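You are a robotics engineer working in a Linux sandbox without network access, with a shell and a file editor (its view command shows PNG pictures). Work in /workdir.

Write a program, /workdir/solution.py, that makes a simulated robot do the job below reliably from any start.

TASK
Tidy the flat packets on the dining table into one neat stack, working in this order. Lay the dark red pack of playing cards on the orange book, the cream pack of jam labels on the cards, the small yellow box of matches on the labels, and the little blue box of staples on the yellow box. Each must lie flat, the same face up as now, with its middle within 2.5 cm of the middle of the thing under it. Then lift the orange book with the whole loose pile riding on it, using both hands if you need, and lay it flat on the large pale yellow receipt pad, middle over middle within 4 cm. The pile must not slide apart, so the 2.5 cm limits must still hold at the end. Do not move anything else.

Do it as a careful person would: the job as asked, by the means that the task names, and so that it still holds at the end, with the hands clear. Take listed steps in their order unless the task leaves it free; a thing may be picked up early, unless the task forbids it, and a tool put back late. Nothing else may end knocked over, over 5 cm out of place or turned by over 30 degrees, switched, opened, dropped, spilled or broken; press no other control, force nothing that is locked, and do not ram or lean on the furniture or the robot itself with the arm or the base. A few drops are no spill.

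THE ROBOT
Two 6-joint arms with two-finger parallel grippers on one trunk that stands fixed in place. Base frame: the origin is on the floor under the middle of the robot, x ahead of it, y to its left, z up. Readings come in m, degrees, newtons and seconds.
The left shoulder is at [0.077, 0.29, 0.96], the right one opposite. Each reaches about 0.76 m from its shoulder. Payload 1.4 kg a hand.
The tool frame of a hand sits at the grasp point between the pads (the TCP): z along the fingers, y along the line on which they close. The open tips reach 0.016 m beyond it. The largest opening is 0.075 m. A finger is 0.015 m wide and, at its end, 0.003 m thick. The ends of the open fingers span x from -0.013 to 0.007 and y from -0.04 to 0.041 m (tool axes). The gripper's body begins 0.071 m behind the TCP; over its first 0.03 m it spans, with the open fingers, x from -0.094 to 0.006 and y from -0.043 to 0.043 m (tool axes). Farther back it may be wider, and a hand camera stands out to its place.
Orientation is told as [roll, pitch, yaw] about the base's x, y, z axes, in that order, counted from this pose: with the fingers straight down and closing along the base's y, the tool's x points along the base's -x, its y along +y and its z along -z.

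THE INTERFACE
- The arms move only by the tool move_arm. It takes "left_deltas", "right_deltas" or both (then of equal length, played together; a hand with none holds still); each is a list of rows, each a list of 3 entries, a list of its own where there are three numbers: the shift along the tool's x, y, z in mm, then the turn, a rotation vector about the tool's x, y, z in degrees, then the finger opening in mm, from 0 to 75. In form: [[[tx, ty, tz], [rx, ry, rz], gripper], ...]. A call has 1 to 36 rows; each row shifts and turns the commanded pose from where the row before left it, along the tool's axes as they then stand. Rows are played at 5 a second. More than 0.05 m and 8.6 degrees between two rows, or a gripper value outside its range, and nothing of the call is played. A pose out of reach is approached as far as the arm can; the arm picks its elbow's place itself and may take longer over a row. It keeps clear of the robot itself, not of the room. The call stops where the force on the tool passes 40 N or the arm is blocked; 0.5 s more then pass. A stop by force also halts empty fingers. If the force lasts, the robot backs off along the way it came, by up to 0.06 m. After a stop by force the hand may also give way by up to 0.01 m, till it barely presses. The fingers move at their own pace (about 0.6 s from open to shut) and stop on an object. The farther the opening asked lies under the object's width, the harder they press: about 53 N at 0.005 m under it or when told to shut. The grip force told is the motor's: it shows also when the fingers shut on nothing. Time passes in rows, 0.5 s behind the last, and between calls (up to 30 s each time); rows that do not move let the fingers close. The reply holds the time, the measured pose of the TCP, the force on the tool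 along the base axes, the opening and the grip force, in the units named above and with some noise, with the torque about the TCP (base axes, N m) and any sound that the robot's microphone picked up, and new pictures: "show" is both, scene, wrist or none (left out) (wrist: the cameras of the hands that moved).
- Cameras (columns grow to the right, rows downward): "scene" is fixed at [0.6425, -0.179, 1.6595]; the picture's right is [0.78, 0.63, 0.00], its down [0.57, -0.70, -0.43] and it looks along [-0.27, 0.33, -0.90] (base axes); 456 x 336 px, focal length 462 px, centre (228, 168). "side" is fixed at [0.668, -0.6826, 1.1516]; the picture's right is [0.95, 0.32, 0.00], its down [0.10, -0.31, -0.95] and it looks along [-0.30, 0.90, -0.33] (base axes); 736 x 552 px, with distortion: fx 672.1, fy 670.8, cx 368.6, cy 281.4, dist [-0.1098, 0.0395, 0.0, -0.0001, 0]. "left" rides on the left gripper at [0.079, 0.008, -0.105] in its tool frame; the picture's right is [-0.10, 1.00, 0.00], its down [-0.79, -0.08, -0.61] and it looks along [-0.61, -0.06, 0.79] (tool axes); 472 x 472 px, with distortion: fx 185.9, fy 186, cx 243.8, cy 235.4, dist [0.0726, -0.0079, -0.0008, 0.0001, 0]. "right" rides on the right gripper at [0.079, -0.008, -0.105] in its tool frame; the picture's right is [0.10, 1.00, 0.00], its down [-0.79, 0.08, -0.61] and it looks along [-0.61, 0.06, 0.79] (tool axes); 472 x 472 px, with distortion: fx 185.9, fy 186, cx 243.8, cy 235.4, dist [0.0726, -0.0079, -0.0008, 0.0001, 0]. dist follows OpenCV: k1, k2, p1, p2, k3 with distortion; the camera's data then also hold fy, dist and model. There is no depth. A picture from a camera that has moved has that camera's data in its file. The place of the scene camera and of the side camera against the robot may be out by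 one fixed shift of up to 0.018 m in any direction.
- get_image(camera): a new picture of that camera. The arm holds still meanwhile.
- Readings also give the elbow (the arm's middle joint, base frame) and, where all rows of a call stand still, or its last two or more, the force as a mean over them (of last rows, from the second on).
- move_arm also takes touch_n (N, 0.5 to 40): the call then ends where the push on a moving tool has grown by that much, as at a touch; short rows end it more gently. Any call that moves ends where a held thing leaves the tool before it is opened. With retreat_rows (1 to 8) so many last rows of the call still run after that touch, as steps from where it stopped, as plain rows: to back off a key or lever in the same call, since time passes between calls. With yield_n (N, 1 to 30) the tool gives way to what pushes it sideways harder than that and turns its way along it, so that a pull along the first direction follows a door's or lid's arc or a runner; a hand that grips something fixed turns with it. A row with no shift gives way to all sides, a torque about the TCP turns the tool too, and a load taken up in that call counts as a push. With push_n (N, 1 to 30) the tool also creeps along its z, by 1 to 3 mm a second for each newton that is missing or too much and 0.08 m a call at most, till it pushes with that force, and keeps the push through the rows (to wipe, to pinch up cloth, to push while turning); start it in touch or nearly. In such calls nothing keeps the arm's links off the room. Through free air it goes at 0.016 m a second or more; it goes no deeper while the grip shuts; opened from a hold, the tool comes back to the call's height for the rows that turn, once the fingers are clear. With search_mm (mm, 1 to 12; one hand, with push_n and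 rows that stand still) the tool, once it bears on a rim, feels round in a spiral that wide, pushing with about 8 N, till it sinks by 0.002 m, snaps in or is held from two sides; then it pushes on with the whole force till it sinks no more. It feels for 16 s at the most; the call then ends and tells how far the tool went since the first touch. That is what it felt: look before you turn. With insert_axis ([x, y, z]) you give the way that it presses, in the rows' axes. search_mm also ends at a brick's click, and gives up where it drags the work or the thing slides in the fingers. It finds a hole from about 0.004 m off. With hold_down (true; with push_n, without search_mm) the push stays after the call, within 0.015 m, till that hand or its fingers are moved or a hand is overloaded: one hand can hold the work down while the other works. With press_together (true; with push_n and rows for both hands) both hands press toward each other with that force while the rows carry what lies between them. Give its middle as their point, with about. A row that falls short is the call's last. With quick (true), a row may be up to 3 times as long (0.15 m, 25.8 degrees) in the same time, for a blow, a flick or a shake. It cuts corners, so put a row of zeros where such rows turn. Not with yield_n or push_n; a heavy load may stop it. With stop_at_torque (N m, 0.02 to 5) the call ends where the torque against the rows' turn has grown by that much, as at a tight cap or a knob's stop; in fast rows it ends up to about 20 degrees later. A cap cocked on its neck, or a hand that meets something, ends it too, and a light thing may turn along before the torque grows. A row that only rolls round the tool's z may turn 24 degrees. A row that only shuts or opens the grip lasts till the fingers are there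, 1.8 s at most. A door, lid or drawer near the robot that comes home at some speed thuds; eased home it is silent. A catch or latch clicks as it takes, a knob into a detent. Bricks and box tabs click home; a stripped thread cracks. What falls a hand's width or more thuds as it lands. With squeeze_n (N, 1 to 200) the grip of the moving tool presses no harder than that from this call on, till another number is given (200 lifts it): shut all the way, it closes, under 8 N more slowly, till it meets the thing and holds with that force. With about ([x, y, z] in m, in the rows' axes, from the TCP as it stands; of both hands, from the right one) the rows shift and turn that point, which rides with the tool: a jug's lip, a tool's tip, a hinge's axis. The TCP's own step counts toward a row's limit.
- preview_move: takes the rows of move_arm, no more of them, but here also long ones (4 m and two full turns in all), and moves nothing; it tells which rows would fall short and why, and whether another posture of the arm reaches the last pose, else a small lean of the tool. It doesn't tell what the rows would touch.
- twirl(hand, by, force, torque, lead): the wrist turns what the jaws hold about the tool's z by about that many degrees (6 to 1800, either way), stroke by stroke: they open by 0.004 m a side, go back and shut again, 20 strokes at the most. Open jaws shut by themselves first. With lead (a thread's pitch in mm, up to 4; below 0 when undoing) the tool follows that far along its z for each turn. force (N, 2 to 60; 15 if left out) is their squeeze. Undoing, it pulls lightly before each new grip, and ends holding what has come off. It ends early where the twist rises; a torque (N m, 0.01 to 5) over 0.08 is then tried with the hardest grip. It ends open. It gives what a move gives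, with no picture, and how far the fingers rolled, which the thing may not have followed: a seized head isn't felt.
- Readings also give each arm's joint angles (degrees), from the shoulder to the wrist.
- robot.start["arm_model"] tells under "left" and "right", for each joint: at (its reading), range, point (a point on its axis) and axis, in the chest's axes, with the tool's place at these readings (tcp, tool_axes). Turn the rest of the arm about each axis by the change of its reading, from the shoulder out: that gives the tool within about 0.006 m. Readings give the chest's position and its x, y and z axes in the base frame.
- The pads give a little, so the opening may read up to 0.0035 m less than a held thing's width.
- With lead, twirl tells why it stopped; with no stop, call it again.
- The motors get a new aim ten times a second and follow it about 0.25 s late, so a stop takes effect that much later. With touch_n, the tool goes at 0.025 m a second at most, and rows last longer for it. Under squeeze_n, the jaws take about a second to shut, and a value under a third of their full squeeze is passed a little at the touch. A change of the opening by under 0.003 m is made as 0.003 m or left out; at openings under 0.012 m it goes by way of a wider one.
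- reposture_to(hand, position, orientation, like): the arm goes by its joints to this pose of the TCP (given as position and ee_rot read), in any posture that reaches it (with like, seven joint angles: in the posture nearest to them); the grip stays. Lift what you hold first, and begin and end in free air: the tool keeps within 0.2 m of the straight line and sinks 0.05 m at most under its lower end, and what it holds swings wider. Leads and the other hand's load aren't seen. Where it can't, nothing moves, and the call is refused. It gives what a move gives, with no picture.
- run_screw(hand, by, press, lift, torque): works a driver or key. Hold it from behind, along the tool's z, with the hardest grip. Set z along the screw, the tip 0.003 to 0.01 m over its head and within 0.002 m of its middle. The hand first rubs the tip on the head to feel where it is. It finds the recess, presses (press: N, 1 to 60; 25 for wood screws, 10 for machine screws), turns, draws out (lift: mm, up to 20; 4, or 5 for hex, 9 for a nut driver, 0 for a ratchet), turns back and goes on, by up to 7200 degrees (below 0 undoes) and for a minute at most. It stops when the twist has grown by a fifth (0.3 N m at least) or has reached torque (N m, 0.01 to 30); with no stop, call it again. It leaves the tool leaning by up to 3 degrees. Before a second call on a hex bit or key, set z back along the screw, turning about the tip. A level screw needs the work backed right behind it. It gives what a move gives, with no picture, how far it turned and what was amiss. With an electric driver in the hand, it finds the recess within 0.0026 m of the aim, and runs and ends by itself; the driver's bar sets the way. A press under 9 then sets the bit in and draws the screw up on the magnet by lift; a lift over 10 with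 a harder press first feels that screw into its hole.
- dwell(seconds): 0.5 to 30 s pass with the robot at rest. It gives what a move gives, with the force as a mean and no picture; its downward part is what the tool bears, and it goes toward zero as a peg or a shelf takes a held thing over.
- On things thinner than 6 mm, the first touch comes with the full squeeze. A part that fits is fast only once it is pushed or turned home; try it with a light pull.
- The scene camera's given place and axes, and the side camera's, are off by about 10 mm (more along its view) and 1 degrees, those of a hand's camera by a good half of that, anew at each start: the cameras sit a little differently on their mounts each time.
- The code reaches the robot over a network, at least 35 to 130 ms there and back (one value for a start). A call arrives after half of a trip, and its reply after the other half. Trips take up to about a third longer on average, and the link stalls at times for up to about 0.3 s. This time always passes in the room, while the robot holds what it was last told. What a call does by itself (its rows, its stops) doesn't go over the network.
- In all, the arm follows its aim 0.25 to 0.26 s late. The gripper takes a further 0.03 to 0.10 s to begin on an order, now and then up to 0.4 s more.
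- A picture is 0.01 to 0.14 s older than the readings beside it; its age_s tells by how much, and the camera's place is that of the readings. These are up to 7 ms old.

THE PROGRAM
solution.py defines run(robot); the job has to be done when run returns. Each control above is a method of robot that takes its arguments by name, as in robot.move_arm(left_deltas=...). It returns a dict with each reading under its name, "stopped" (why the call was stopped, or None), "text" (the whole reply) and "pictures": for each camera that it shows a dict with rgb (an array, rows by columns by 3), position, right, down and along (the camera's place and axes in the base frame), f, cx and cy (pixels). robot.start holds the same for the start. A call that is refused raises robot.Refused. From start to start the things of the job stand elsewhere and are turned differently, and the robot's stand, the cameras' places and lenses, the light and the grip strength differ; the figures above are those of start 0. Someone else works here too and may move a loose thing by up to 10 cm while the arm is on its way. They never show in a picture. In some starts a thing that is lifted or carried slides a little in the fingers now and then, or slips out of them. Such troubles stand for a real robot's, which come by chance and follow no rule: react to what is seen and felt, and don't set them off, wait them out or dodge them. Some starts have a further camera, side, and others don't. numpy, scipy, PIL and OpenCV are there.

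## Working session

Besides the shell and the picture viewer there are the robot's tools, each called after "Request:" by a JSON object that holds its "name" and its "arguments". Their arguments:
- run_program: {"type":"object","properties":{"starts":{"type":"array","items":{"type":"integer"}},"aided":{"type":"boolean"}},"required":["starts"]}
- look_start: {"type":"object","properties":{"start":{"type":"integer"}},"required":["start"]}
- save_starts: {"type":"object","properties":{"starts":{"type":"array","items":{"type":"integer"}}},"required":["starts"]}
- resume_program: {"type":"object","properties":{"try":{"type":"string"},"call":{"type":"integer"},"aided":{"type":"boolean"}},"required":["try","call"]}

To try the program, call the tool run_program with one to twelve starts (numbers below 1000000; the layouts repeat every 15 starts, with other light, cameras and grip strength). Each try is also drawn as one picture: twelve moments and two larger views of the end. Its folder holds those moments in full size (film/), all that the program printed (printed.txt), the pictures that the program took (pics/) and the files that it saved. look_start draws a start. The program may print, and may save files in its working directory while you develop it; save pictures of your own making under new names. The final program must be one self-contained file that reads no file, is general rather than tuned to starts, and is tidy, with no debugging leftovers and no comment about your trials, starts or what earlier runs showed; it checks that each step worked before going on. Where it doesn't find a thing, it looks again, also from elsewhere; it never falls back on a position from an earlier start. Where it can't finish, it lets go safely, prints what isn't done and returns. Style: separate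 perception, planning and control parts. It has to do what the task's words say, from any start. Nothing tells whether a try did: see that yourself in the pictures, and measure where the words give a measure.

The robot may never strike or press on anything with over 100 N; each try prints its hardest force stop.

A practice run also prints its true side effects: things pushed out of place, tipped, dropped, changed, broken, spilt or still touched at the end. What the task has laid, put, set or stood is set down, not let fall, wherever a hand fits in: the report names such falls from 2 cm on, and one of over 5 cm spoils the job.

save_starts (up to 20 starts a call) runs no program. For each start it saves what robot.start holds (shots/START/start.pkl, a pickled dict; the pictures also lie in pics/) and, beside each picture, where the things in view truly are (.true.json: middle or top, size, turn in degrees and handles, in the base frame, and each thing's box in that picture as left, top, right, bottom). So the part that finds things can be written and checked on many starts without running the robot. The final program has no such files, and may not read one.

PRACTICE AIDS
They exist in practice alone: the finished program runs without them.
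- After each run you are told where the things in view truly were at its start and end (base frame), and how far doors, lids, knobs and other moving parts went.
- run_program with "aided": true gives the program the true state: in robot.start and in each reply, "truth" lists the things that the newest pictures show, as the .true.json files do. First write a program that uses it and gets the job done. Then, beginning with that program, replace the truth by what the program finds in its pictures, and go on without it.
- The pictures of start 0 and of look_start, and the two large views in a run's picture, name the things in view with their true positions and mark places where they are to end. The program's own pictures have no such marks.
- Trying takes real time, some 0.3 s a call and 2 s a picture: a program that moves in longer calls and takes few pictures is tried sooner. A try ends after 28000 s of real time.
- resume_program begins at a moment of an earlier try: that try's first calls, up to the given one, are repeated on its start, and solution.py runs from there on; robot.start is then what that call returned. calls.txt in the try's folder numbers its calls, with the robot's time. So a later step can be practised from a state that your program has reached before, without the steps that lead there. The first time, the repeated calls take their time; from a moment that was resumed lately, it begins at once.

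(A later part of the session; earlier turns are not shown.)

```bash
cd /workdir/dev; cat src/c_arm.py; cat src/e_hand.py
```

```text
# ======================================================================================
# Planning
# ======================================================================================

FULL_OPENING = 0.075
JOINT_STIFFNESS = np.array([75.0, 75.0, 80.0, 11.0, 11.0, 10.0])
WRIST_CENTRE = np.array([-0.0446, 0.0, -0.166])

# Balls (x, y, z, radius) in tool axes that fill a finger (y from its pad's face) and the rest of the hand.
FINGER_BALLS = np.array([[x, r, z, r] for z, r, ends in (
    (0.014, 0.0015, (0.005, -0.010)), (0.005, 0.0025, (0.004, -0.013)), (-0.004, 0.0035, (0.003, -0.017)),
    (-0.013, 0.0050, (0.002, -0.021)), (-0.025, 0.0075, (0.000, -0.026)), (-0.040, 0.0105, (-0.003, -0.036)),
    (-0.060, 0.0130, (-0.005, -0.040, -0.075))) for x in ends])
HAND_BALLS = np.array([[x, y, -0.086, 0.015] for x in (-0.080, -0.044, -0.008) for y in (-0.033, 0.0, 0.033)]
                      + [[-0.0446, 0.0, -0.125, 0.033], [*WRIST_CENTRE, 0.038], [0.079, 0.0, -0.105, 0.022]])


def proper(matrix):
    return Rotation.from_matrix(matrix).as_matrix()


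def finger_balls(opening):
    """The balls of the finger on the tool's +y side, then those of the other."""
    return np.vstack([(FINGER_BALLS + [0, opening / 2, 0, 0]) * [1, side, 1, 1] for side in (1, -1)])


class Chain:
    """Kinematics of one arm, for many postures at once. `low` and `high` keep the elbow and wrist bent."""

    def __init__(self, start, side):
        model = start["arm_model"][side]
        chest = Pose(np.array(start["chest position"]), proper(np.transpose(start["chest axes"])))
        limits = np.radians(model["range"])
        self.moving = limits[:, 1] > limits[:, 0]
        self.limits = limits[self.moving].T
        self.low, self.high = self.limits + np.radians([[1, 1, 32, 1, 6, 1], [-1, -1, -1, -1, -6, -1]])
        self.rest = np.radians(model["at"])[self.moving]
        self.points = chest.apply(model["point"])[self.moving]
        axes = np.array(model["axis"])[self.moving] @ chest.R.T
        self.axes = axes / np.linalg.norm(axes, axis=1, keepdims=True)
        self.tool = chest * Pose(np.array(model["tcp"]), proper(np.transpose(model["tool_axes"])))

    def corrected(self, offsets, shift):
        """The same arm with its joints' zeros and its base moved."""
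        chain = copy.copy(self)
        chain.rest, chain.points, chain.tool = self.rest - offsets, self.points + shift, self.tool.shifted(shift)
        return chain

    def forward(self, angles):
        """Tool positions and axes, and each joint's point and axis."""
        axes, origin = np.eye(3), np.zeros((len(angles), 3))
        points, directions = [], []
        for point, axis, angle in zip(self.points, self.axes, (angles - self.rest).T):
            points.append(origin + axes @ point)
            axes = axes @ turn(np.outer(angle, axis))
            directions.append(axes @ axis)
            origin = points[-1] - axes @ point
        return origin + axes @ self.tool.p, axes @ self.tool.R, np.stack(points, 1), np.stack(directions, 1)

    def pose(self, angles):
        position, axes, _, _ = self.forward(angles[None])
        return Pose(position[0], axes[0])

    def sag(self, angles, weight, centre):
        """How far each joint gives under a weight that hangs at `centre` (tool axes)."""
        position, axes, points, directions = self.forward(angles)
        levers = (position + axes @ centre)[:, None] - points
        return -weight * np.cross(directions, levers)[..., 2] / JOINT_STIFFNESS

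    def solve(self, positions, axes, seed=None, low=None, high=None, rounds=30):
        """Joint angles for tool poses; where a limit is in the way, the position goes before the axes.

        Returns the angles and by how much the positions and the axes are missed.
        """
        low, high = self.low if low is None else low, self.high if high is None else high
        angles = np.clip(np.broadcast_to(self.rest if seed is None else seed, (len(positions), 6)), low, high)
        for k in range(rounds + 1):
            position, now, points, directions = self.forward(angles)
            shift, swing = positions - position, turn_vector(axes @ now.swapaxes(1, 2))
            if k == rounds or max(abs(shift).max(), 0.1 * abs(swing).max()) < 2e-5:
                break
            scale = 0.2 if k < 0.6 * rounds else 0.03
            miss = np.hstack([shift, scale * swing])[..., None]
            slopes = np.dstack([np.cross(directions, position[:, None] - points), scale * directions])
            free = np.ones(angles.shape, bool)
            for _ in range(2):
                used = slopes * free[..., None]
                step = np.linalg.solve(used @ used.swapaxes(1, 2) + (0.03 * scale) ** 2 * np.eye(6), used @ miss)[..., 0]
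                free &= ~((angles <= low) & (step < 0) | (angles >= high) & (step > 0))
            step /= np.maximum(1, abs(step).max(1, keepdims=True) / 0.4)
            angles = np.clip(angles + step, low, high)
        return angles, np.linalg.norm(shift, axis=1), np.linalg.norm(swing, axis=1)

    def room(self, angles):
        """The least distance from a joint limit."""
        return np.minimum(angles - self.low, self.high - angles).min(1)

    def link_balls(self, angles):
        """Centres and radii of balls that fill the arm from the shoulder to the wrist."""
        points = self.forward(angles)[2]
        parts = np.linspace(0, 1, 5)[:, None]
        centres = np.hstack([points[:, a, None] * (1 - parts) + points[:, a + 1, None] * parts for a in (1, 2)])
        return centres, np.full(centres.shape[1], 0.040)


class Calibration:
    """An arm's true kinematics: joint offsets and a base shift, fitted to the tool poses that its camera saw."""

    DOUBTS = np.repeat([rad(0.8), rad(2.5), 0.02], 3)

    def __init__(self, nominal):
        self.nominal = self.chain = nominal
        self.errors = np.zeros(9)
        ahead = nominal.rest * [0, 1, 1, 1, 1, 0]  # the readings of position are best in front of the shoulder
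        self.positions, self.axes = [(ahead, nominal.pose(ahead).p)], []

    def learn(self, angles, position=None, axes=None):
        """Fit anew; what was seen last holds exactly near where it was seen, the rest only roughly."""
        for fixes, value in ((self.positions, position), (self.axes, axes)):
            if value is not None:
                fixes.append((angles, value))
        for _ in range(3):
            rows, values = [np.diag(1 / self.DOUBTS)], [-self.errors / self.DOUBTS]
            for fixes, rough in ((self.positions, 0.004), (self.axes, rad(0.5))):
                if fixes:
                    postures, seen = map(np.array, zip(*fixes))
                    slopes, misses = self.compare(postures, seen)
                    sigmas = np.hypot(rough, 0.7 * np.linalg.norm(misses, axis=1))
                    sigmas[-1] = rough * np.clip(abs(postures[-1] - angles).max() / rad(40), 0.05, 1.0)
                    rows += list(slopes / sigmas[:, None, None])
                    values += list(misses / sigmas[:, None])
            self.errors = self.errors + np.linalg.lstsq(np.vstack(rows), np.concatenate(values), rcond=None)[0]
            self.chain = self.nominal.corrected(self.errors[:6], self.errors[6:])

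    def compare(self, postures, seen):
        """How seen positions or axes change with the errors, and by how much the chain misses them."""
        position, axes, points, directions = self.chain.forward(postures)
        base = np.tile(np.eye(3), (len(postures), 1, 1))
        if seen.ndim == 2:
            return np.hstack([np.cross(directions, position[:, None] - points), base]).swapaxes(1, 2), seen - position
        return np.hstack([directions, 0 * base]).swapaxes(1, 2), turn_vector(seen @ axes.swapaxes(1, 2))


# ======================================================================================
# Control
# ======================================================================================

FEEL_STEP = 0.0025
ROWS_A_CALL = 36


def play(commands, **options):
    """One call of the robot: each hand's commanded pose runs through its list of poses, one a row."""
    robot, deltas = next(iter(commands)).robot, {}
    for hand, poses in commands.items():
        steps = [a.inverse() * b for a, b in zip([hand.command, *poses], poses)]
        deltas[hand.side + "_deltas"] = [[(1000 * step.p).tolist(), np.degrees(turn_vector(step.R)).tolist(),
                                          1000 * hand.grip] for step in steps]
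    try:
        reply = robot.move_arm(**deltas, **options)
    except robot.Refused as refusal:
        raise Setback(f"a move was refused: {refusal}") from None
    short = "out of reach" in reply["text"]
    for hand, poses in commands.items():
        hand.read(reply)
        hand.command = hand.reading if short or reply["stopped"] else poses[-1]
    if reply["stopped"]:
        raise Setback(f"a move was {reply['stopped']}")
    return not short


def send(commands, step):
    """Lead each hand's commanded pose through its poses, at most `step` a row. Returns whether they got there."""
    rows = {hand: [hand.command] for hand in commands}
    for goals in zip(*commands.values()):
        legs = [(poses, poses[-1], goal) for poses, goal in zip(rows.values(), goals)]
        count = max(math.ceil(max(np.linalg.norm(b.p - a.p) / step, a.angle_to(b) / rad(7), 1)) for _, a, b in legs)
        for poses, a, b in legs:
            poses += [a.toward(b, (k + 1) / count) for k in range(count)]
    return all(play({hand: poses[first:first + ROWS_A_CALL] for hand, poses in rows.items()})
               for first in range(1, len(next(iter(rows.values()))), ROWS_A_CALL))


class Hand:
    """One arm with its gripper and camera. `reading` and `command` are the robot's poses; all others are true ones."""

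    def __init__(self, robot, side):
        self.robot, self.side = robot, side
        self.nominal = Chain(robot.start, side)
        self.calibration = Calibration(self.nominal)
        self.read(robot.start)
        self.command, self.grip = self.reading, FULL_OPENING
        self.view = View(robot.start["pictures"][side])
        self.mount = calibrate_mount(self.view, self.reading.inverse() * self.view.camera, self.opening)[0]
        self.orient(())

    def read(self, reply):
        axes = Rotation.from_euler("xyz", reply[self.side + "_ee_rot"], degrees=True).as_matrix()
        self.reply, self.opening = reply, reply[self.side + "_opening"]
        self.reading = Pose(np.array(reply[self.side + "_position"]), axes @ FINGERS_DOWN)
        self.angles = self.solved(self.reading, np.radians(reply[self.side + "_joint angles"])[self.nominal.moving])

    def solved(self, reading, seed):
        low, high = self.nominal.limits
        return self.nominal.solve(reading.p[None], reading.R[None], seed, low - rad(5), high + rad(5))[0][0]

    @property
    def chain(self):
        return self.calibration.chain

    @property
    def pose(self):
        return self.chain.pose(self.angles)

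    @property
    def lead(self):
        """By how much the commanded joint angles are ahead of the measured ones."""
        return self.solved(self.command, self.angles) - self.angles

    def place_view(self, held=()):
        self.view.camera = self.pose * self.mount
        self.view.bodies = gripper_bodies(self.pose, self.opening) + list(held)

    def orient(self, held):
        """Learn how the hand is truly turned from its newest picture, and give that picture its camera's true pose."""
        self.place_view(held)
        camera_axes, doubt = squared_up(self.view, self.view.usable_without(self.view.bodies, 6))
        seen = Pose(self.pose.p, camera_axes @ self.mount.R.T)
        if doubt < rad(0.5) and seen.angle_to(self.reading) < rad(12):
            self.calibration.learn(self.angles, axes=seen.R)
        self.place_view()

    def correct(self, by):
        """Learn that the hand is truly so much further on than was believed."""
        self.calibration.learn(self.angles, position=self.pose.p + by)
        self.view.camera, self.view.bodies = self.view.camera.shifted(by), [body + by for body in self.view.bodies]

    def look(self, held=()):
        play({self: [self.command]}, show="wrist")
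        self.view = View(self.reply["pictures"][self.side])
        self.orient(held)
        return self.view

    def follow(self, postures):
        """Move through postures without feedback; the hand must not bear much weight."""
        if np.linalg.norm(self.command.p - self.reading.p) > 0.02 or self.command.angle_to(self.reading) > rad(3):
            self.command = self.reading
        return send({self: [self.nominal.pose(angles) for angles in postures]}, 0.03)

    def nudge(self, goal):
        """Shift the command by what the measured pose lacks of a near goal; small errors of turn are let be."""
        pose, chain, lead = self.pose, self.chain, self.lead
        axes = turn(shrunk(turn_vector(goal.R @ pose.R.T), rad(0.6))) @ pose.R
        angles = chain.solve(goal.p[None], axes[None], self.angles, chain.low - lead, chain.high - lead)[0][0]
        send({self: [self.nominal.pose(angles + lead)]}, 0.008)

    def settle(self, goal, within=0.002, tries=4, stride=0.06):
        """Nudge the hand to a goal, along the straight line to it."""
        start = self.pose
        count = math.ceil(np.linalg.norm(goal.p - start.p) / stride)
        for k in range(1, count):
            self.nudge(start.toward(goal, k / count))
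        for _ in range(tries):
            if np.linalg.norm(goal.p - self.pose.p) < within and goal.angle_to(self.pose) < rad(1.5):
                break
            self.nudge(goal)

    def feel(self, goal, way, early, late):
        """Creep along `way` toward `goal` until something stops the hand, at most `late` beyond it.

        Returns whether it was stopped. A stop more than `early` before the goal is a setback.
        """
        stalls = []
        for _ in range(40):
            gone = (self.pose.p - goal.p) @ way
            if gone >= late - 0.4 * FEEL_STEP:
                break
            before, step = self.command, FEEL_STEP * (1.6 if gone < -early - 0.004 else 1.0)
            aside = goal.p + gone * way - self.pose.p
            self.nudge(Pose(self.pose.p + shrunk(aside, 0.0004) + step * way, goal.R))
            stalled = (self.pose.p - goal.p) @ way - gone < 0.3 * step
            stalls = stalls + [before] if stalled else []
            if len(stalls) >= (2 if gone > -early else 4):
                send({self: stalls[:1]}, 0.008)
                if gone <= -early:
                    raise Setback(f"the {self.side} hand met something {-1000 * gone:.0f} mm early")
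                return True
        return False

    def set_grip(self, opening, squeeze=None):
        self.grip = float(np.clip(opening, 0.0, FULL_OPENING))
        play({self: [self.command]}, **({} if squeeze is None else {"squeeze_n": squeeze}))
        for _ in range(4):
            before = self.opening
            play({self: [self.command]})
            if abs(self.opening - before) < 0.0005:
                break

    def holds(self, width, within=0.006):
        return self.grip == 0.0 and abs(self.opening - width) < within


class Hold:
    """One hand's hold on the book. `tool` is its pose on the book, `handle` its pose on the carrier's aim."""

    def __init__(self, hand, tool, aim):
        self.hand, self.chain, self.lead = hand, hand.chain, hand.lead
        self.tool, self.handle = tool, aim.inverse() * hand.pose
        self.load = (0.0, np.zeros(3))

    def commands(self, aims, load):
        """Commands that bring the book to the aims while the hand's load changes evenly to the given one."""
        chain, angles, commands = self.chain, self.hand.angles[None], []
        for k, aim in enumerate(aims):
            goal, part = aim * self.handle, (k + 1) / len(aims)
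            for _ in range(2):
                lead = self.lead - (1 - part) * chain.sag(angles, *self.load) - part * chain.sag(angles, *load)
                angles = chain.solve(goal.p[None], goal.R[None], angles, chain.low - lead, chain.high - lead)[0]
            commands.append(self.hand.nominal.pose((angles + lead)[0]))
        self.load = load
        return commands


class Carrier:
    """Carries the book with one hand or both; their commands lead by what the soft joints give under its weight."""

    def __init__(self, pose):
        self.aim, self.holds = pose, []

    @property
    def pose(self):
        """The book's pose as the hands' readings tell it."""
        poses = [hold.hand.pose * hold.tool.inverse() for hold in self.holds]
        return poses[0].toward(poses[-1], 0.5)

    @property
    def has_book(self):
        return any(hold.hand.holds(BOOK.thickness, 0.012) for hold in self.holds)

    def is_at(self, goal, within):
        return np.linalg.norm(goal.p - self.pose.p) < within and goal.angle_to(self.pose) < rad(2)

    def join(self, hand, tool):
        """Let a hand that has closed on the book take up its share of the weight."""
        self.holds.append(Hold(hand, tool, self.aim))
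        self.lead_to(self.aim, 10)

    def saw(self, pose):
        for hold in self.holds:
            hold.tool = pose.inverse() * hold.hand.pose

    def load(self, hold):
        """The weight on a hand and where it hangs (tool axes). With one hand, the far edge bears a part."""
        x, y, _ = hold.tool.p
        share, centre = (0.5, [0.0, y, 0.0]) if len(self.holds) > 1 else (BOOK.half[0] / (BOOK.half[0] - x), [x, 0.02, 0.0])
        return share * BOOK_WEIGHT, hold.tool.inverse().apply(centre)

    def lead_to(self, aim, rows=1):
        count = math.ceil(max(np.linalg.norm(aim.p - self.aim.p) / 0.006, aim.angle_to(self.aim) / rad(1), rows))
        aims = [self.aim.toward(aim, (k + 1) / count) for k in range(count)]
        self.aim, commands = aim, {}
        for hold in self.holds:
            commands[hold.hand] = hold.commands(aims, self.load(hold))
        if not send(commands, 0.012):
            raise Setback("the arms fall short with the book")
        if not self.has_book:
            raise Setback("the book has left the fingers")

    def bring(self, goal, within=0.005, tries=1, stride=0.04):
        """Carry the book to a goal; after each stride the aim makes up for what the book lacks."""
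        start = self.pose
        count = math.ceil(np.linalg.norm(goal.p - start.p) / stride)
        for target in [start.toward(goal, k / count) for k in range(1, count)] + [goal] * tries:
            if self.is_at(goal, within):
                break
            pose = self.pose
            swing = shrunk(turn_vector(target.R @ pose.R.T), rad(0.3))
            self.lead_to(Pose(self.aim.p + target.p - pose.p, turn(0.7 * swing) @ self.aim.R))
            say("   carry", self.pose.p, np.degrees(turn_vector(self.pose.R)), "aim", self.aim.p, np.degrees(turn_vector(self.aim.R)), [(h.hand.opening, np.degrees(h.hand.angles).round().tolist()) for h in self.holds])

    def lower(self, place):
        """Sink in short steps until the book stops sinking. Returns whether it has come down to its place."""
        stalls = 0
        for _ in range(12):
            lacking = place.p - self.pose.p
            step = float(np.clip(0.002 - lacking[2], 0.004, 0.008))
            self.lead_to(self.aim.shifted(shrunk(lacking * [1, 1, 0], 0.002) * (not stalls) - step * UP))
            height = self.pose.p[2] - place.p[2]
            stalls = stalls + 1 if -lacking[2] - height < 0.3 * step else 0
            say("   lower", 1000 * (self.pose.p - place.p), np.degrees(turn_vector(self.pose.R)), "aim", self.aim.p)
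            if height < -0.002 or stalls > max(height, 0.0) / 0.005:
                break
        return height < 0.006

    def slacken(self):
        """Take the lead out of the commands until the hands no longer sink: then they bear nothing."""
        for _ in range(6):
            before = {hold.hand: hold.hand.reading for hold in self.holds}
            send({hand: [reading] for hand, reading in before.items()}, 0.003)
            if all(np.linalg.norm(hand.reading.p - reading.p) < 0.0015 for hand, reading in before.items()):
                break
```

```bash
cd /workdir/dev; cat src/b_scene.py; cat k6.py; cat wrap.py; cat build.sh
```

```text
def rest_height(thing):
    """The height of a thing's middle before anything is moved."""
    under = LIES_ON.get(thing)
    return (rest_height(under) + under.half[2] if under else TABLE_Z) + thing.half[2]


def alike(thing, a, b):
    return flat_distance(a.p, b.p) < 0.35 * thing.size[1] and abs(wrap(a.yaw - b.yaw, math.pi)) < rad(12)


class Scene:
    """Where the things are believed to lie. Their heights follow from what they lie on."""

    def __init__(self):
        self.poses = {}
        self.last_seen = {}
        self.refuted = []
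        self.blocked = []
        self.table = None

    def top(self, thing):
        return self.poses[thing].p[2] + thing.half[2]

    def bottom(self, thing):
        return self.poses[thing].p[2] - thing.half[2]

    def corners(self, thing):
        return self.poses[thing].apply(CORNER_SIGNS * thing.half)

    def is_over(self, point, thing, margin=0.0):
        local = self.poses[thing].inverse().apply(point)
        return bool((abs(local[:2]) < thing.half[:2] + margin).all())

    def lies_on(self, thing, base, within):
        return (thing in self.poses and base in self.poses and abs(self.bottom(thing) - self.top(base)) < 0.004
                and flat_distance(self.poses[thing].p, self.poses[base].p) < within)

    def riders(self, thing):
        """The packets that lie over a thing, the lowest first."""
        above = [t for t in PACKETS if t in self.poses and self.is_over(self.poses[t].p, thing, 0.01)
                 and self.poses[thing].inverse().apply(self.poses[t].p)[2] > thing.half[2]]
        return sorted(above, key=self.top)

    def move(self, thing, pose):
        """Put a thing elsewhere, with the packets that lie on it."""
        if thing in self.poses and thing in PILE:
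            motion = pose * self.poses[thing].inverse()
            for rider in self.riders(thing):
                self.poses[rider] = motion * self.poses[rider]
        self.poses[thing] = pose

    def forget(self, thing):
        self.last_seen[thing] = self.poses.pop(thing).p

    def distances(self, points, without=(), above=0.0):
        """How far points are from the table and from the things, taken as columns; only tops over `above` count."""
        nearest = points[..., 2] - (TABLE_Z if TABLE_Z > above else 0.0)
        for thing, pose in self.poses.items():
            if thing not in without and self.top(thing) > above:
                local = (points - pose.p) @ pose.R
                beyond = np.concatenate([abs(local[..., :2]), local[..., 2:]], -1) - thing.half
                apart = np.linalg.norm(np.maximum(beyond, 0), axis=-1) + np.minimum(beyond.max(-1), 0)
                nearest = np.minimum(nearest, apart)
        return nearest

    def finder(self, view, thing, height):
        if thing is BOOK and view.camera.p[2] < height + 0.06:
            return Finder(view, BOOK_FROM_BESIDE, view.bodies)
        covers = [self.corners(t) for t in self.poses
                  if t is not thing and self.poses[t].p[2] > height + thing.half[2]]
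        return Finder(view, thing, view.bodies + covers)

    def ground(self, thing, point):
        """The height of what a thing would rest on, with its middle at or straight under a point."""
        return max([TABLE_Z] + [self.top(t) for t in self.poses
                                if t is not thing and self.is_over(point, t) and self.bottom(t) < point[2]])

    def is_buried(self, thing, pose):
        """Whether a packet that lay there would be inside one of the large things."""
        return any(self.is_over(pose.p, t, 0.5 * thing.half[1]) and self.top(t) > pose.p[2] + 0.008
                   for t in self.poses if thing in PACKETS and t not in PILE)

    def objections(self, thing, pose):
        """How often the thing was missed at this place, and whether a packet would lack a footing there."""
        adrift = thing in PACKETS and abs(self.ground(thing, pose.p) + thing.half[2] - pose.p[2]) > 0.004
        return adrift + sum(t is thing and alike(thing, pose, p) for t, p in self.refuted)

    def candidates(self, views, thing, middle, extent):
        """Places within `extent` of `middle` where the views agree on the thing, as (merit, pose)."""
        finders = [self.finder(view, thing, middle[2]) for view in views]
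        found = [s for finder in finders for s in finder.search(np.array(middle), extent, 0.005, count=3)]
        tried, ranked = [], []
        for guess in sorted(found, key=lambda s: -s.quality):
            pose = guess.pose
            if len(tried) == 5 or self.is_buried(thing, pose) or any(alike(thing, pose, p) for p in tried):
                continue
            tried.append(pose)
            pairs = [(f, f.refine(pose, 0.007, rad(2), 0.005)) for f in finders if f.share_seen(pose) > 0.35]
            if pairs:
                weights = np.array([s.seen ** 2 / f.metres_per_pixel(pose.p) for f, s in pairs]) + 1e-9
                qualities = np.array([s.quality for _, s in pairs])
                shares = weights * np.maximum(qualities, 0.01) ** 4
                centre = np.average([s.pose.p for _, s in pairs], 0, shares)
                pose = lying([*centre[:2], middle[2]], wrap(pairs[shares.argmax()][1].pose.yaw, math.pi))
                merit = weights @ qualities / (weights.sum() + 0.1 * weights.max())
                merit -= 0.3 * self.objections(thing, pose) + 30 * max(0.0, abs(centre[2] - middle[2]) - 0.005)
                ranked.append((float(merit), pose))
        return ranked

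    def haunts(self, thing):
        """Where to search for a thing, as (middle, extent)."""
        height = rest_height(thing)
        upper = next((t for t in LIES_ON if LIES_ON[t] is thing and t in self.poses), None)
        if upper and thing not in self.last_seen:
            return [([*self.poses[upper].p[:2], height], (0.1, 0.1))]
        if thing not in PACKETS:
            return [([0.58, 0.0, height], (0.16, 0.7 if thing is LAPTOP else 0.36))]
        haunts = [([0.47, 0.03, height], (0.145, 0.48))]
        if thing in self.last_seen:
            haunts += [([*pose.p[:2], self.top(t) + thing.half[2]], (t.half[0],) * 2) for t, pose in self.poses.items()
                       if t is not thing and flat_distance(pose.p, self.last_seen[thing]) < t.half[0] + 0.15]
        return haunts

    def locate(self, views, thing):
        """Find a thing where it was or, failing that, wherever it could lie. Returns the merit of the find.

        A thing that seems not to have moved keeps its pose, which may stem from a closer look.
        """
        options, known = [], self.poses.get(thing)
        if known:
            self.last_seen[thing] = known.p
            options = [(merit + 0.2, pose) for merit, pose in self.candidates(views, thing, known.p, (0.02, 0.02))]
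            if self.riders(thing) or thing not in PILE:
                options.append((SURE, known))
        covered = known and thing in PACKETS and self.riders(thing)
        if not covered and max([merit for merit, _ in options], default=0.0) < SURE + 0.1:
            for middle, extent in self.haunts(thing):
                options += [(merit - 0.5 * flat_distance(pose.p, self.last_seen.get(thing, pose.p)), pose)
                            for merit, pose in self.candidates(views, thing, middle, extent)]
        merit, pose = max(options, key=lambda item: item[0], default=(0.0, None))
        if known and pose:
            pose = lying(pose.p, known.yaw + wrap(pose.yaw - known.yaw, math.pi))
            if np.linalg.norm(pose.p - known.p) < 0.008 and pose.angle_to(known) < rad(3):
                pose = lying(known.p, known.yaw)
        if merit < PLAUSIBLE:
            self.poses.pop(thing, None)
        elif thing is BOOK:
            self.move(thing, pose)
        else:
            self.poses[thing] = pose
        return merit

    def locate_all(self, views):
        """Locate the large things, then lost packets, then the others from the top down. Returns their merits."""
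        packets = sorted(PACKETS, key=lambda t: -self.top(t) if t in self.poses else -np.inf)
        return {thing: self.locate(views, thing) for thing in (*LARGE_THINGS, *packets)}

    def track(self, view, thing, reach):
        """The thing as a view shows it, within `reach` of where it is believed to be and turned much the same."""
        known = self.poses[thing]
        finder = self.finder(view, thing, known.p[2])
        best = finder.refine(known, 0.006, rad(2), 0.004)
        if best.quality < SURE + 0.2:
            others = finder.search(known.p, (reach, reach), 0.008, known.yaw, rad(6), count=2)
            best = max([best] + others, key=lambda s: s.quality + s.merit(known))
        best.pose = lying(best.pose.p, known.yaw + wrap(best.pose.yaw - known.yaw, math.pi))
        return best
from lib import *
for s in (0,1,8):
    d,_=load(s); P=layout(s); P['cons']=lying(P['cons'].p,0); sc=Scene(); sc.poses={KINDS[k]:p for k,p in P.items()}
    t=time.time(); Planner(sc,{side:Chain(d,side) for side in SIDES}).book_plan(); print(time.time()-t)


# ---- development recorder ----
import pickle as _pickle
import traceback as _traceback

_TRUE = {CARDS: "pack of playing cards", LABELS: "pack of jam labels", MATCHES: "box of matches", STAPLES: "box of staples",
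         BOOK: "confitures cookery book", PAD: "pad of rent receipts", LOWER_BOOK: "pains cookery book", CREAM_BOOK: "conserves cookery book"}
_SHORT = {CARDS: "cards", LABELS: "labels", MATCHES: "matches", STAPLES: "staples", BOOK: "book", PAD: "pad", LOWER_BOOK: "lower", CREAM_BOOK: "cream", BINDER: "binder", LAPTOP: "laptop"}


def say(*a):
    print(f"[{len(REC.log) - 1}]", *[round(float(x), 4) if isinstance(x, float) else x for x in a], file=_LOG, flush=True)


def believe(scene):
    def err(t, p):
        c = _LAST.get(_TRUE.get(t))
        return "" if c is None else str((1000 * (p.p - c["centre"])).round()[:2].astype(int))
    say("scene", *[f"{_SHORT[t]} {p.p.round(3)} {math.degrees(p.yaw):.0f} {err(t, p)};" for t, p in scene.poses.items()])


def note(tag, hand, thing, s):
    t = {x["name"]: x for x in hand.reply.get("truth") or []}.get(_TRUE.get(thing))
    err = "" if t is None else f" err {(1000 * (s.pose.p - t['centre'])).round(1)} truetilt {t.get('tilt')}"
    _NOTES.append((tag, len(REC.log) - 1, hand.side, thing.name, s.pose.p, s.pose.R, hand.view.camera.p, hand.view.camera.R, s.quality))
    say(" ", tag, hand.side[0], _SHORT[thing], f"q {s.quality:.2f} seen {s.seen:.2f}", s.pose.p.round(3), f"yaw {math.degrees(s.pose.yaw):.0f} tilt {math.degrees(s.pose.tilt):.1f}" + err)


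class _Rec:
    def __init__(self, robot):
        self._r, self.start, self.Refused = robot, robot.start, robot.Refused
        self.old = _pickle.load(open(_REPLAY[0], "rb"))[:_REPLAY[1] + 1] if _REPLAY else []
        if self.old:
            self.start = self.old[0][2]
        self.log = [("start", {}, self.start)]

    def __getattr__(self, name):
        def call(**k):
            if len(self.log) > _MOST_CALLS:
                raise RuntimeError("too many calls")
            if len(self.log) < len(self.old):
                _, was, out = self.old[len(self.log)]
                flat = lambda d: np.array([[*r[0], *r[1], r[2]] for key in ("left_deltas", "right_deltas") for r in d.get(key, [])])
                if flat(was).shape != flat(k).shape or abs(flat(was) - flat(k)).max() > 0.05:
                    say("REPLAY DIFFERS")
            else:
                out = getattr(self._r, name)(**k)
            if out.get("pictures"):
                _LAST.update({x["name"]: x for x in out.get("truth") or []})
            self.log.append((name, dict(k, notes=_NOTES[:]), out))
            _NOTES.clear()
            return out
        return call


_NOTES, _LAST, _MOST_CALLS = [], {}, 800
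_REPLAY = globals().get('_REPLAY')
_run = run


def run(robot):
    global REC, _LOG
    np.set_printoptions(precision=3, suppress=True, linewidth=200)
    REC, _LOG = _Rec(robot), open("log.txt", "w")
    try:
        _run(REC)
    except Exception:
        say(_traceback.format_exc())
        print("crashed")
    finally:
        REC.log.append(("end", dict(notes=_NOTES[:]), {}))
        _pickle.dump(REC.log, open("rec.pkl", "wb"))
#!/bin/bash
# build.sh [extra.py ...] : development build with the recorder
cd /workdir/dev
cat src/*.py "$@" wrap.py > ../solution.py
python3 -c "import ast;ast.parse(open('../solution.py').read())"
```

```bash
cd /workdir/dev; cat src/b_perception.py
```

```text
# ======================================================================================
# Perception
# ======================================================================================

SURE, RECOGNISED, PLAUSIBLE, EDGE_ON = 1.6, 1.22, 1.1, 0.95  # qualities of a sighting
CORNER_SIGNS = np.array([[x, y, z] for x in (-1, 1) for y in (-1, 1) for z in (-1, 1)], float)

# Outline of one finger as its hand camera sees it: tool axes, y counted from the pad's face.
FINGER_OUTLINE = np.array([[-0.0370, 0.0, -0.0300], [-0.0072, 0.0, 0.0133], [0.0058, 0.0, 0.0145],
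                           [0.0067, 0.0025, 0.0139], [0.0087, 0.0061, -0.0154], [0.0087, 0.0206, -0.0500]])
FINGER_ROOT = np.array([[0.009, 0.028, -0.070], [0.009, 0.0, -0.070], [-0.094, 0.0, -0.070]])
HAND_BODY = CORNER_SIGNS * [0.050, 0.055, 0.045] + [-0.044, 0.0, -0.115]


def to_lab(rgb):
    return cv2.cvtColor(np.asarray(rgb, np.float32) / 255, cv2.COLOR_RGB2LAB)


def tint(lab):
    """Colour with most of the shading taken out."""
    return np.concatenate([lab[..., :1] * 0.15, lab[..., 1:] * 100 / (lab[..., :1] + 30)], -1)


@functools.lru_cache(maxsize=32)
def likeness_table(colour):
    """For 64 levels a channel: how much a colour looks like `colour` in shade or in strong light."""
    levels = np.arange(64) * 4 + 1.5
    cube = tint(to_lab(np.stack(np.meshgrid(levels, levels, levels, indexing="ij"), -1).reshape(-1, 1, 3)))[:, 0]
    best = np.zeros(len(cube), np.float32)
    for gain in np.geomspace(0.35, 1.8, 24):
        shade = tint(to_lab(np.minimum(np.multiply(colour, gain), 255).reshape(1, 1, 3)))[0, 0]
        gap = np.square(cube - shade).sum(1) / 11.0 ** 2 + (math.log(gain) / 0.9) ** 4
        best = np.maximum(best, 1 / (1 + gap ** 1.5))
    return best.reshape(64, 64, 64)


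class View:
    """One picture, freed of its distortion, with the pose of its camera (x right, y down, z along)."""

    def __init__(self, picture):
        rgb = np.ascontiguousarray(picture["rgb"], np.uint8)
        self.shape = rgb.shape[:2]
        self.f, self.centre = float(picture["f"]), np.array([picture["cx"], picture["cy"]], float)
        self.usable = np.ones(self.shape, np.uint8)
        if picture.get("dist") is not None:
            lens, pinhole = (np.array([[self.f, 0, picture["cx"]], [0, fy, picture["cy"]], [0, 0, 1]])
                             for fy in (picture.get("fy", self.f), self.f))
            maps = cv2.initUndistortRectifyMap(lens, np.array(picture["dist"], float), None, pinhole,
                                               self.shape[::-1], cv2.CV_32FC1)
            rgb = cv2.remap(rgb, *maps, cv2.INTER_CUBIC, borderMode=cv2.BORDER_REPLICATE)
            self.usable = cv2.remap(self.usable, *maps, cv2.INTER_NEAREST)
        self.usable = cv2.erode(self.usable, np.ones((7, 7)), borderValue=0)
        self.rgb, self.lab = rgb, to_lab(rgb)
        axes = Rotation.from_matrix(np.column_stack([picture[k] for k in ("right", "down", "along")]))
        self.camera = Pose(np.array(picture["position"], float), axes.as_matrix())

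        smooth = cv2.GaussianBlur(self.lab, (0, 0), 0.8)
        self.gx, self.gy = (cv2.Sobel(smooth, -1, dx, 1 - dx) / 8 for dx in (1, 0))
        xx, yy, xy = (cv2.GaussianBlur((a * b).sum(2), (0, 0), 0.8)
                      for a, b in ((self.gx, self.gx), (self.gy, self.gy), (self.gx, self.gy)))
        energy = xx + yy
        floor = max(1.0, 2.5 * float(np.percentile(energy, 20)))
        self.edges = np.dstack([xx - yy, 2 * xy]) / (energy + floor)[..., None]
        self.roughness = np.linalg.norm(self.edges, axis=2)
        self.noise = floor
        self.bodies = []

    def pixels(self, in_camera):
        return in_camera[..., :2] / np.maximum(in_camera[..., 2:], 1e-3) * self.f + self.centre

    def project(self, points):
        return self.pixels((points - self.camera.p) @ self.camera.R)

    def at_height(self, pose, height):
        """A flat pose, moved along the line of sight to a known height."""
        eye = self.camera.p
        return lying(eye + (pose.p - eye) * (height - eye[2]) / (pose.p[2] - eye[2]), pose.yaw)

    def index(self, pixels):
        """Flat indices of pixels; those outside the picture land on its unusable border."""
        column = np.clip(pixels[..., 0] + 0.5, 0, self.shape[1] - 1).astype(np.intp)
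        return np.clip(pixels[..., 1] + 0.5, 0, self.shape[0] - 1).astype(np.intp) * self.shape[1] + column

    def shadow_of(self, points, margin):
        """Mask of the convex body spanned by the points."""
        local = (points - self.camera.p) @ self.camera.R
        local[:, 2] = np.maximum(local[:, 2], 0.01)
        mask = np.zeros(self.shape, np.uint8)
        cv2.fillConvexPoly(mask, cv2.convexHull(np.rint(self.pixels(local)).astype(np.int32)), 1)
        return cv2.dilate(mask, np.ones((2 * margin + 1,) * 2))

    def usable_without(self, bodies, margin=2):
        usable = self.usable.copy()
        for points in bodies:
            usable[self.shadow_of(points, margin) > 0] = 0
        return usable

    def likeness(self, colour):
        levels = cv2.medianBlur(self.rgb, 3) >> 2
        return likeness_table(tuple(colour))[levels[..., 0], levels[..., 1], levels[..., 2]]

    def spread_edges(self, blur):
        """Edge directions (as double angles), widened so that a coarse search still meets them."""
        return cv2.GaussianBlur(self.edges, (0, 0), blur) * max(1.0, math.hypot(blur, 1.6) / 2.0)

    def nearest_edges(self, pixels, normals, reach):
        """Offset along each normal to the strongest edge within reach, and how clear that edge is."""
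        steps = np.arange(-reach, reach + 0.01, 0.25)
        x, y = np.moveaxis(pixels[:, None] + steps[:, None] * normals[:, None], -1, 0).astype(np.float32)
        gx, gy = (cv2.remap(g, x, y, cv2.INTER_LINEAR) for g in (self.gx, self.gy))
        nx, ny = normals[:, 0, None, None], normals[:, 1, None, None]
        across, along = np.square(gx * nx + gy * ny).sum(2), np.square(gx * ny - gy * nx).sum(2)
        peak = (across[:, 1:-1] >= across[:, :-2]) & (across[:, 1:-1] > across[:, 2:])
        clear = peak * (across / (across + 3 * along + self.noise))[:, 1:-1]
        merit = clear * across[:, 1:-1] ** 0.2 * np.exp(-0.5 * (steps[1:-1] / reach * 1.5) ** 2)
        row, at = np.arange(len(pixels)), merit.argmax(1)
        left, middle, right = (across[row, at + k] for k in range(3))
        shift = np.clip(0.5 * (left - right) / np.minimum(left - 2 * middle + right, -1e-9), -0.5, 0.5)
        return steps[at + 1] + 0.25 * shift, clear[row, at]


def snap_to_edges(view, outline, sigma, usable, reaches=(3.0, 2.5, 2.0, 1.5, 1.5), start=None):
    """Robust fit of parameters with zero-mean priors `sigma`, so that an outline lies on the edges.

    outline(x) gives points and their directions in the camera's frame, and the points' weights.
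    Returns the parameters and the share of the outline that found an edge.
    """
    x, support = np.zeros(len(sigma)) if start is None else start, 0.0
    for reach in reaches:
        points, directions, weights = outline(x)
        pixels = view.pixels(points)
        normals = np.cross(points, directions)[:, :2]
        normals /= np.linalg.norm(normals, axis=1, keepdims=True) + 1e-12
        weights = weights * usable.ravel()[view.index(pixels)]
        offsets, clear = view.nearest_edges(pixels, normals, reach)
        slope = np.column_stack([((view.pixels(outline(x + 1e-5 * unit)[0]) - pixels) * normals).sum(1) / 1e-5
                                 for unit in np.eye(len(x))])
        step = np.zeros(len(x))
        for scale in (reach, reach / 2, reach / 3):
            miss = offsets - slope @ step
            trust = weights * clear ** 2 / (1 + (miss / scale) ** 2) ** 2
            step = np.linalg.solve(slope.T @ (slope * trust[:, None]) + np.diag(1 / sigma ** 2),
                                   slope.T @ (trust * offsets) - x / sigma ** 2)
        x = x + step
        support = float(weights @ (clear * (abs(offsets - slope @ step) < 1.0)) / (weights.sum() + 1e-9))
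    return x, support


def squared_up(view, usable, doubt=rad(4)):
    """The camera's axes, corrected so that the room's straight edges run along the base's axes.

    Returns the axes and their remaining uncertainty.
    """
    finder = cv2.createLineSegmentDetector(cv2.LSD_REFINE_STD, 0.8, 0.6)
    channels = np.clip(view.lab * [2.55, 2, 2] + [0, 88, 88], 0, 255).astype(np.uint8)
    found = [finder.detect(channel)[0] for channel in cv2.split(channels)]
    lines = np.vstack([np.zeros((0, 4))] + [f[:, 0] for f in found if f is not None])
    ends = lines.reshape(-1, 2, 2)
    length = np.linalg.norm(ends[:, 0] - ends[:, 1], axis=1)
    keep = length > 14
    for part in (0.1, 0.5, 0.9):
        keep &= usable.ravel()[view.index(ends[:, 0] * part + ends[:, 1] * (1 - part))] > 0
    if keep.sum() < 8:
        return view.camera.R, doubt
    length = length[keep]
    rays = np.dstack([(ends[keep] - view.centre) / view.f, np.ones((len(length), 2))]) @ view.camera.R.T
    rays /= np.linalg.norm(rays, axis=2, keepdims=True)
    planes, middles = np.cross(rays[:, 0], rays[:, 1]), rays.sum(1)
    planes /= np.linalg.norm(planes, axis=1, keepdims=True)
    middles /= np.linalg.norm(middles, axis=1, keepdims=True)

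    steps = np.linspace(-2.25 * doubt, 2.25 * doubt, 13)
    trials = turn(np.stack(np.meshgrid(steps, steps, steps), -1).reshape(-1, 3))
    misses = abs(np.einsum("tij,nj->tni", trials, planes)).min(2)
    fix = trials[(np.exp(-0.5 * (misses / rad(1.2)) ** 2) @ length).argmax()]
    row = np.arange(len(length))
    for k in range(15):
        fixed = planes @ fix.T
        lever = np.sqrt(np.maximum(1 - (middles @ fix.T) ** 2, 0.02))
        axis = abs(fixed / lever).argmin(1)
        miss = (fixed / lever)[row, axis]
        slope = np.cross(fixed, np.eye(3)[axis]) / lever[row, axis, None]
        sigma = rad(0.15) + 0.25 / length + rad(1.0) * 0.6 ** k
        trust = 1 / sigma ** 2 / (1 + (miss / sigma / 1.5) ** 2) ** 2
        normal = slope.T @ (slope * trust[:, None]) + np.eye(3) / doubt ** 2
        fix = turn(np.linalg.solve(normal, -slope.T @ (trust * miss) - turn_vector(fix) / doubt ** 2)) @ fix
    return fix @ view.camera.R, 1 / math.sqrt(np.linalg.eigvalsh(normal)[0])


def finger_points(outline, opening):
    return [(outline + [0, opening / 2, 0]) * [1, side, 1] for side in (1, -1)]


def gripper_bodies(tool, opening):
    """Convex pieces of the hand that its own camera sees."""
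    tips = finger_points(FINGER_OUTLINE[:5], opening)
    roots = finger_points(np.vstack([FINGER_OUTLINE[[0, 4, 5]], FINGER_ROOT]), opening)
    return [tool.apply(points) for points in tips + roots + [HAND_BODY]]


def calibrate_mount(view, mount, opening):
    """The pose of a hand camera in its tool frame, from where the fingers show; and the fit's support."""
    points, directions = [], []
    for finger in finger_points(FINGER_OUTLINE, opening):
        for a, b, count in zip(finger, finger[1:], (14, 4, 2, 7, 10)):
            points.append(a + np.outer((np.arange(count) + 0.5) / count, b - a))
            directions.append(np.tile(b - a, (count, 1)))
    points, directions = np.vstack(points), np.vstack(directions)

    def moved(x):
        return Pose(mount.p + x[:3], turn(x[3:]) @ mount.R)

    def outline(x):
        camera = moved(x)
        return (points - camera.p) @ camera.R, directions @ camera.R, np.ones(len(points))

    steps = np.arange(-0.0195, 0.02, 0.0015)
    shifts = np.stack(np.meshgrid(steps, steps, steps), -1).reshape(-1, 3)
    local = (points - mount.p - shifts[:, None]) @ mount.R
    wanted = double_angle(np.cross(*outline(np.zeros(6))[:2])[:, :2])
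    met = view.spread_edges(1.0).reshape(-1, 2)[view.index(view.pixels(local))]
    start = np.r_[shifts[(met * wanted).sum((1, 2)).argmax()], 0, 0, 0]
    x, support = snap_to_edges(view, outline, np.repeat([0.006, rad(0.4)], 3), view.usable, start=start)
    return moved(x), support


def double_angle(normals):
    a, b = normals[..., 0], normals[..., 1]
    return np.stack([a * a - b * b, 2 * a * b], -1) / (a * a + b * b + 1e-18)[..., None]


class BoxModel:
    """Sample points of a thing: along its edges, on its top beside the lettering, and around it."""

    def __init__(self, thing, count):
        self.thing, half = thing, thing.half
        spacing = 4 * (half[0] + half[1]) / count
        points, axes, faces = [], [], []
        for axis in range(3):
            u, v = (axis + 1) % 3, (axis + 2) % 3
            number = max(1, round(2 * half[axis] / spacing))
            for su, sv in ((1, 1), (1, -1), (-1, 1), (-1, -1)):
                signs = np.zeros(3)
                signs[[u, v]] = su, sv
                for part in (np.arange(number) + 0.5) / number * 2 - 1:
                    points.append((signs + 0.94 * part * np.eye(3)[axis]) * half)
                    axes.append(axis)
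                    faces.append([su * np.eye(3)[u], sv * np.eye(3)[v]])
        self.points, self.directions, self.faces = np.array(points), np.eye(3)[axes], np.array(faces)
        self.on_top, self.upright = self.faces[..., 2].max(1) > 0, self.faces[..., 2].T == 0
        rim = np.array([[a, b] for a in np.linspace(-1, 1, 7) for b in np.linspace(-1, 1, 5)
                        if max(abs(a), abs(b)) == 1])
        inner = np.vstack([rim * (1 - 0.2 * half[1] / half[:2]), rim[::2] * [0.65, 0.55]])
        self.top = np.c_[inner, np.ones(len(inner))] * half

    def edges(self, centres, axes):
        """For poses in the camera's frame: edge points, their directions and their weights."""
        points = centres[:, None] + self.points @ axes.swapaxes(1, 2)
        directions = self.directions @ axes.swapaxes(1, 2)
        eye = -np.einsum("hi,hij->hj", centres, axes)
        limits = abs(self.faces) @ self.thing.half
        first, second = (eye @ self.faces[:, k].T > limits[:, k] for k in (0, 1))
        border = first ^ second
        telling = {"outline": border, "top": self.on_top,
                   "sides": first & self.upright[0] | second & self.upright[1]}[self.thing.telling]
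        return points, directions, (first | second) * np.where(telling, 1.0, 0.35), border


box_model = functools.lru_cache(maxsize=None)(BoxModel)


@dataclass
class Sighting:
    pose: Pose
    score: float
    support: float
    fill: float
    seen: float

    @property
    def quality(self):
        return self.support + self.score

    def merit(self, expected):
        """The quality, less a toll for lying away from where the thing was expected."""
        return self.quality - 15 * np.linalg.norm(self.pose.p - expected.p)


class Finder:
    """Looks for one thing in one view, leaving out what the given bodies hide."""

    def __init__(self, view, thing, hidden=()):
        self.view, self.thing = view, thing
        self.usable = view.usable_without(hidden)
        self.likeness = view.likeness(thing.colour)
        self.random = np.random.default_rng(0)
        self.spread = functools.lru_cache(maxsize=None)(lambda blur: view.spread_edges(blur).reshape(-1, 2))

    def measure(self, centres, axes, blur):
        """Scores of many poses, with the colour match of their tops and the share in view."""
        view, model = self.view, box_model(self.thing, 36)
        usable, likeness = self.usable.ravel(), self.likeness.ravel()
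        centres, axes = (centres - view.camera.p) @ view.camera.R, view.camera.R.T @ axes
        points, directions, weights, border = model.edges(centres, axes)
        pixels = view.pixels(points)
        at = view.index(pixels)
        planes = np.cross(points, directions)
        normals = planes[..., :2] / (np.linalg.norm(planes[..., :2], axis=2, keepdims=True) + 1e-12)
        shown = weights * usable[at]
        seen = shown.sum(1) / (weights.sum(1) + 1e-9)
        edge = ((self.spread(blur)[at] * double_angle(normals)).sum(2) * shown).sum(1) / (shown.sum(1) + 3)

        outward = -np.sign(np.einsum("hni,hi->hn", planes, centres))[..., None] * normals
        around = view.index(pixels + outward * (2 + blur))
        counted = border * usable[around]
        ring = (likeness[around] * counted).sum(1) / (counted.sum(1) + 1e-9)

        top = view.index(view.pixels(centres[:, None] + model.top @ axes.swapaxes(1, 2)))
        counted = usable[top] * (np.einsum("hi,hi->h", centres, axes[..., 2]) < -1.5 * self.thing.half[2])[:, None]
        fill = (likeness[top] * counted).sum(1) / (counted.sum(1) + 1.0)
        rough = (view.roughness.ravel()[top] * counted).sum(1) / (counted.sum(1) + 1e-9)
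        score = (edge + 0.7 * fill - 0.3 * ring - 0.3 * rough) * np.minimum(1, 0.4 + seen)
        return score, fill, seen

    def share_seen(self, pose):
        return float(self.measure(pose.p[None], pose.R[None], 1.0)[2][0])

    def metres_per_pixel(self, point):
        return max(0.05, float((point - self.view.camera.p) @ self.view.camera.R[:, 2])) / self.view.f

    def search(self, middle, extent, height_doubt, yaw=None, yaw_doubt=math.pi / 2, count=4):
        """Sightings of the thing lying flat within `extent` (x, y) of `middle`, the best first."""
        step = max(self.thing.size[1] / 12, 1.5 * self.metres_per_pixel(middle))
        step = min(step, max(extent) / 2)
        blur = float(np.clip(round(0.6 * step / self.metres_per_pixel(middle)), 1, 5))
        offsets = [np.arange(-int(e / step), int(e / step) + 1) * step for e in extent]
        spots = middle + np.stack(np.meshgrid(*offsets, [0.0]), -1).reshape(-1, 3)
        probes = np.array([[a, b, 0] for a in (-0.6, 0, 0.6) for b in (-0.6, 0, 0.6)]) * self.thing.half[1]
        at = self.view.index(self.view.project(spots[:, None] + probes + self.thing.half * UP))
        shown = self.usable.ravel()[at]
        match = (self.likeness.ravel()[at] * shown).sum(1) / (shown.sum(1) + 0.5)
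        spots = spots[np.argsort(-match)[:min(1200, int((match > 0.2).sum()))]]
        if not len(spots):
            return []
        turns = int(math.ceil(yaw_doubt / rad(7.5)))
        yaws = (yaw or 0.0) + np.arange(-turns, turns + (yaw_doubt < math.pi / 2)) * yaw_doubt / turns
        scores = np.array([self.measure(spots, np.tile(yawed(a), (len(spots), 1, 1)), blur)[0] for a in yaws])
        sightings = []
        for _ in range(count):
            k, i = np.unravel_index(scores.argmax(), scores.shape)
            if scores[k, i] < 0.15:
                break
            near = np.linalg.norm(spots - spots[i], axis=1) < 0.3 * self.thing.size[1]
            scores[np.outer(abs(wrap(yaws - yaws[k], math.pi)) < rad(25), near)] = -1
            sightings.append(self.refine(lying(spots[i], yaws[k]), step, rad(5), height_doubt))
        return sorted(sightings, key=lambda s: -s.quality)

    def refine(self, pose, doubt, yaw_doubt, height_doubt, tilt_doubt=1e-4):
        """The best pose near a guess: a shrinking random search, then a fit to the edges."""
        ray = pose.p + self.thing.half * UP - self.view.camera.p
        lift = ray / ray[2] if abs(ray[2]) > 0.3 * np.linalg.norm(ray) else UP
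        moves = np.array([[1, 0, 0], [0, 1, 0], lift])
        sigma = np.array([doubt, doubt, height_doubt, tilt_doubt, tilt_doubt, yaw_doubt])

        def posed(x):
            return pose.p + x[..., :3] @ moves, turn(x[..., 3:]) @ pose.R

        mean, spread = np.zeros(6), np.diag(sigma ** 2)
        coarse = np.clip(0.5 * max(doubt, 0.3 * height_doubt) / self.metres_per_pixel(pose.p), 1, 5)
        for blur in np.rint(np.geomspace(coarse, 0.7, 7)):
            trials = np.vstack([mean, self.random.multivariate_normal(mean, spread, 300, method="eigh")])
            score = self.measure(*posed(trials), float(blur))[0] - 0.004 * np.square(trials / sigma).sum(1)
            elite = trials[np.argsort(-score)[:25]]
            mean, spread = elite[:10].mean(0), 1.3 * np.cov(elite.T) + np.diag((0.03 * sigma) ** 2)

        camera, model = self.view.camera, box_model(self.thing, 110)

        def outline(x):
            centre, axes = posed(x)
            parts = model.edges(((centre - camera.p) @ camera.R)[None], (camera.R.T @ axes)[None])
            return [part[0] for part in parts[:3]]

        x, support = snap_to_edges(self.view, outline, sigma * [3, 3, 1, 1, 1, 3], self.usable, start=mean)
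        centre, axes = posed(x)
        score, fill, seen = (float(v[0]) for v in self.measure(centre[None], axes[None], 1.0))
        return Sighting(Pose(centre, axes), score, support, fill, seen)
```

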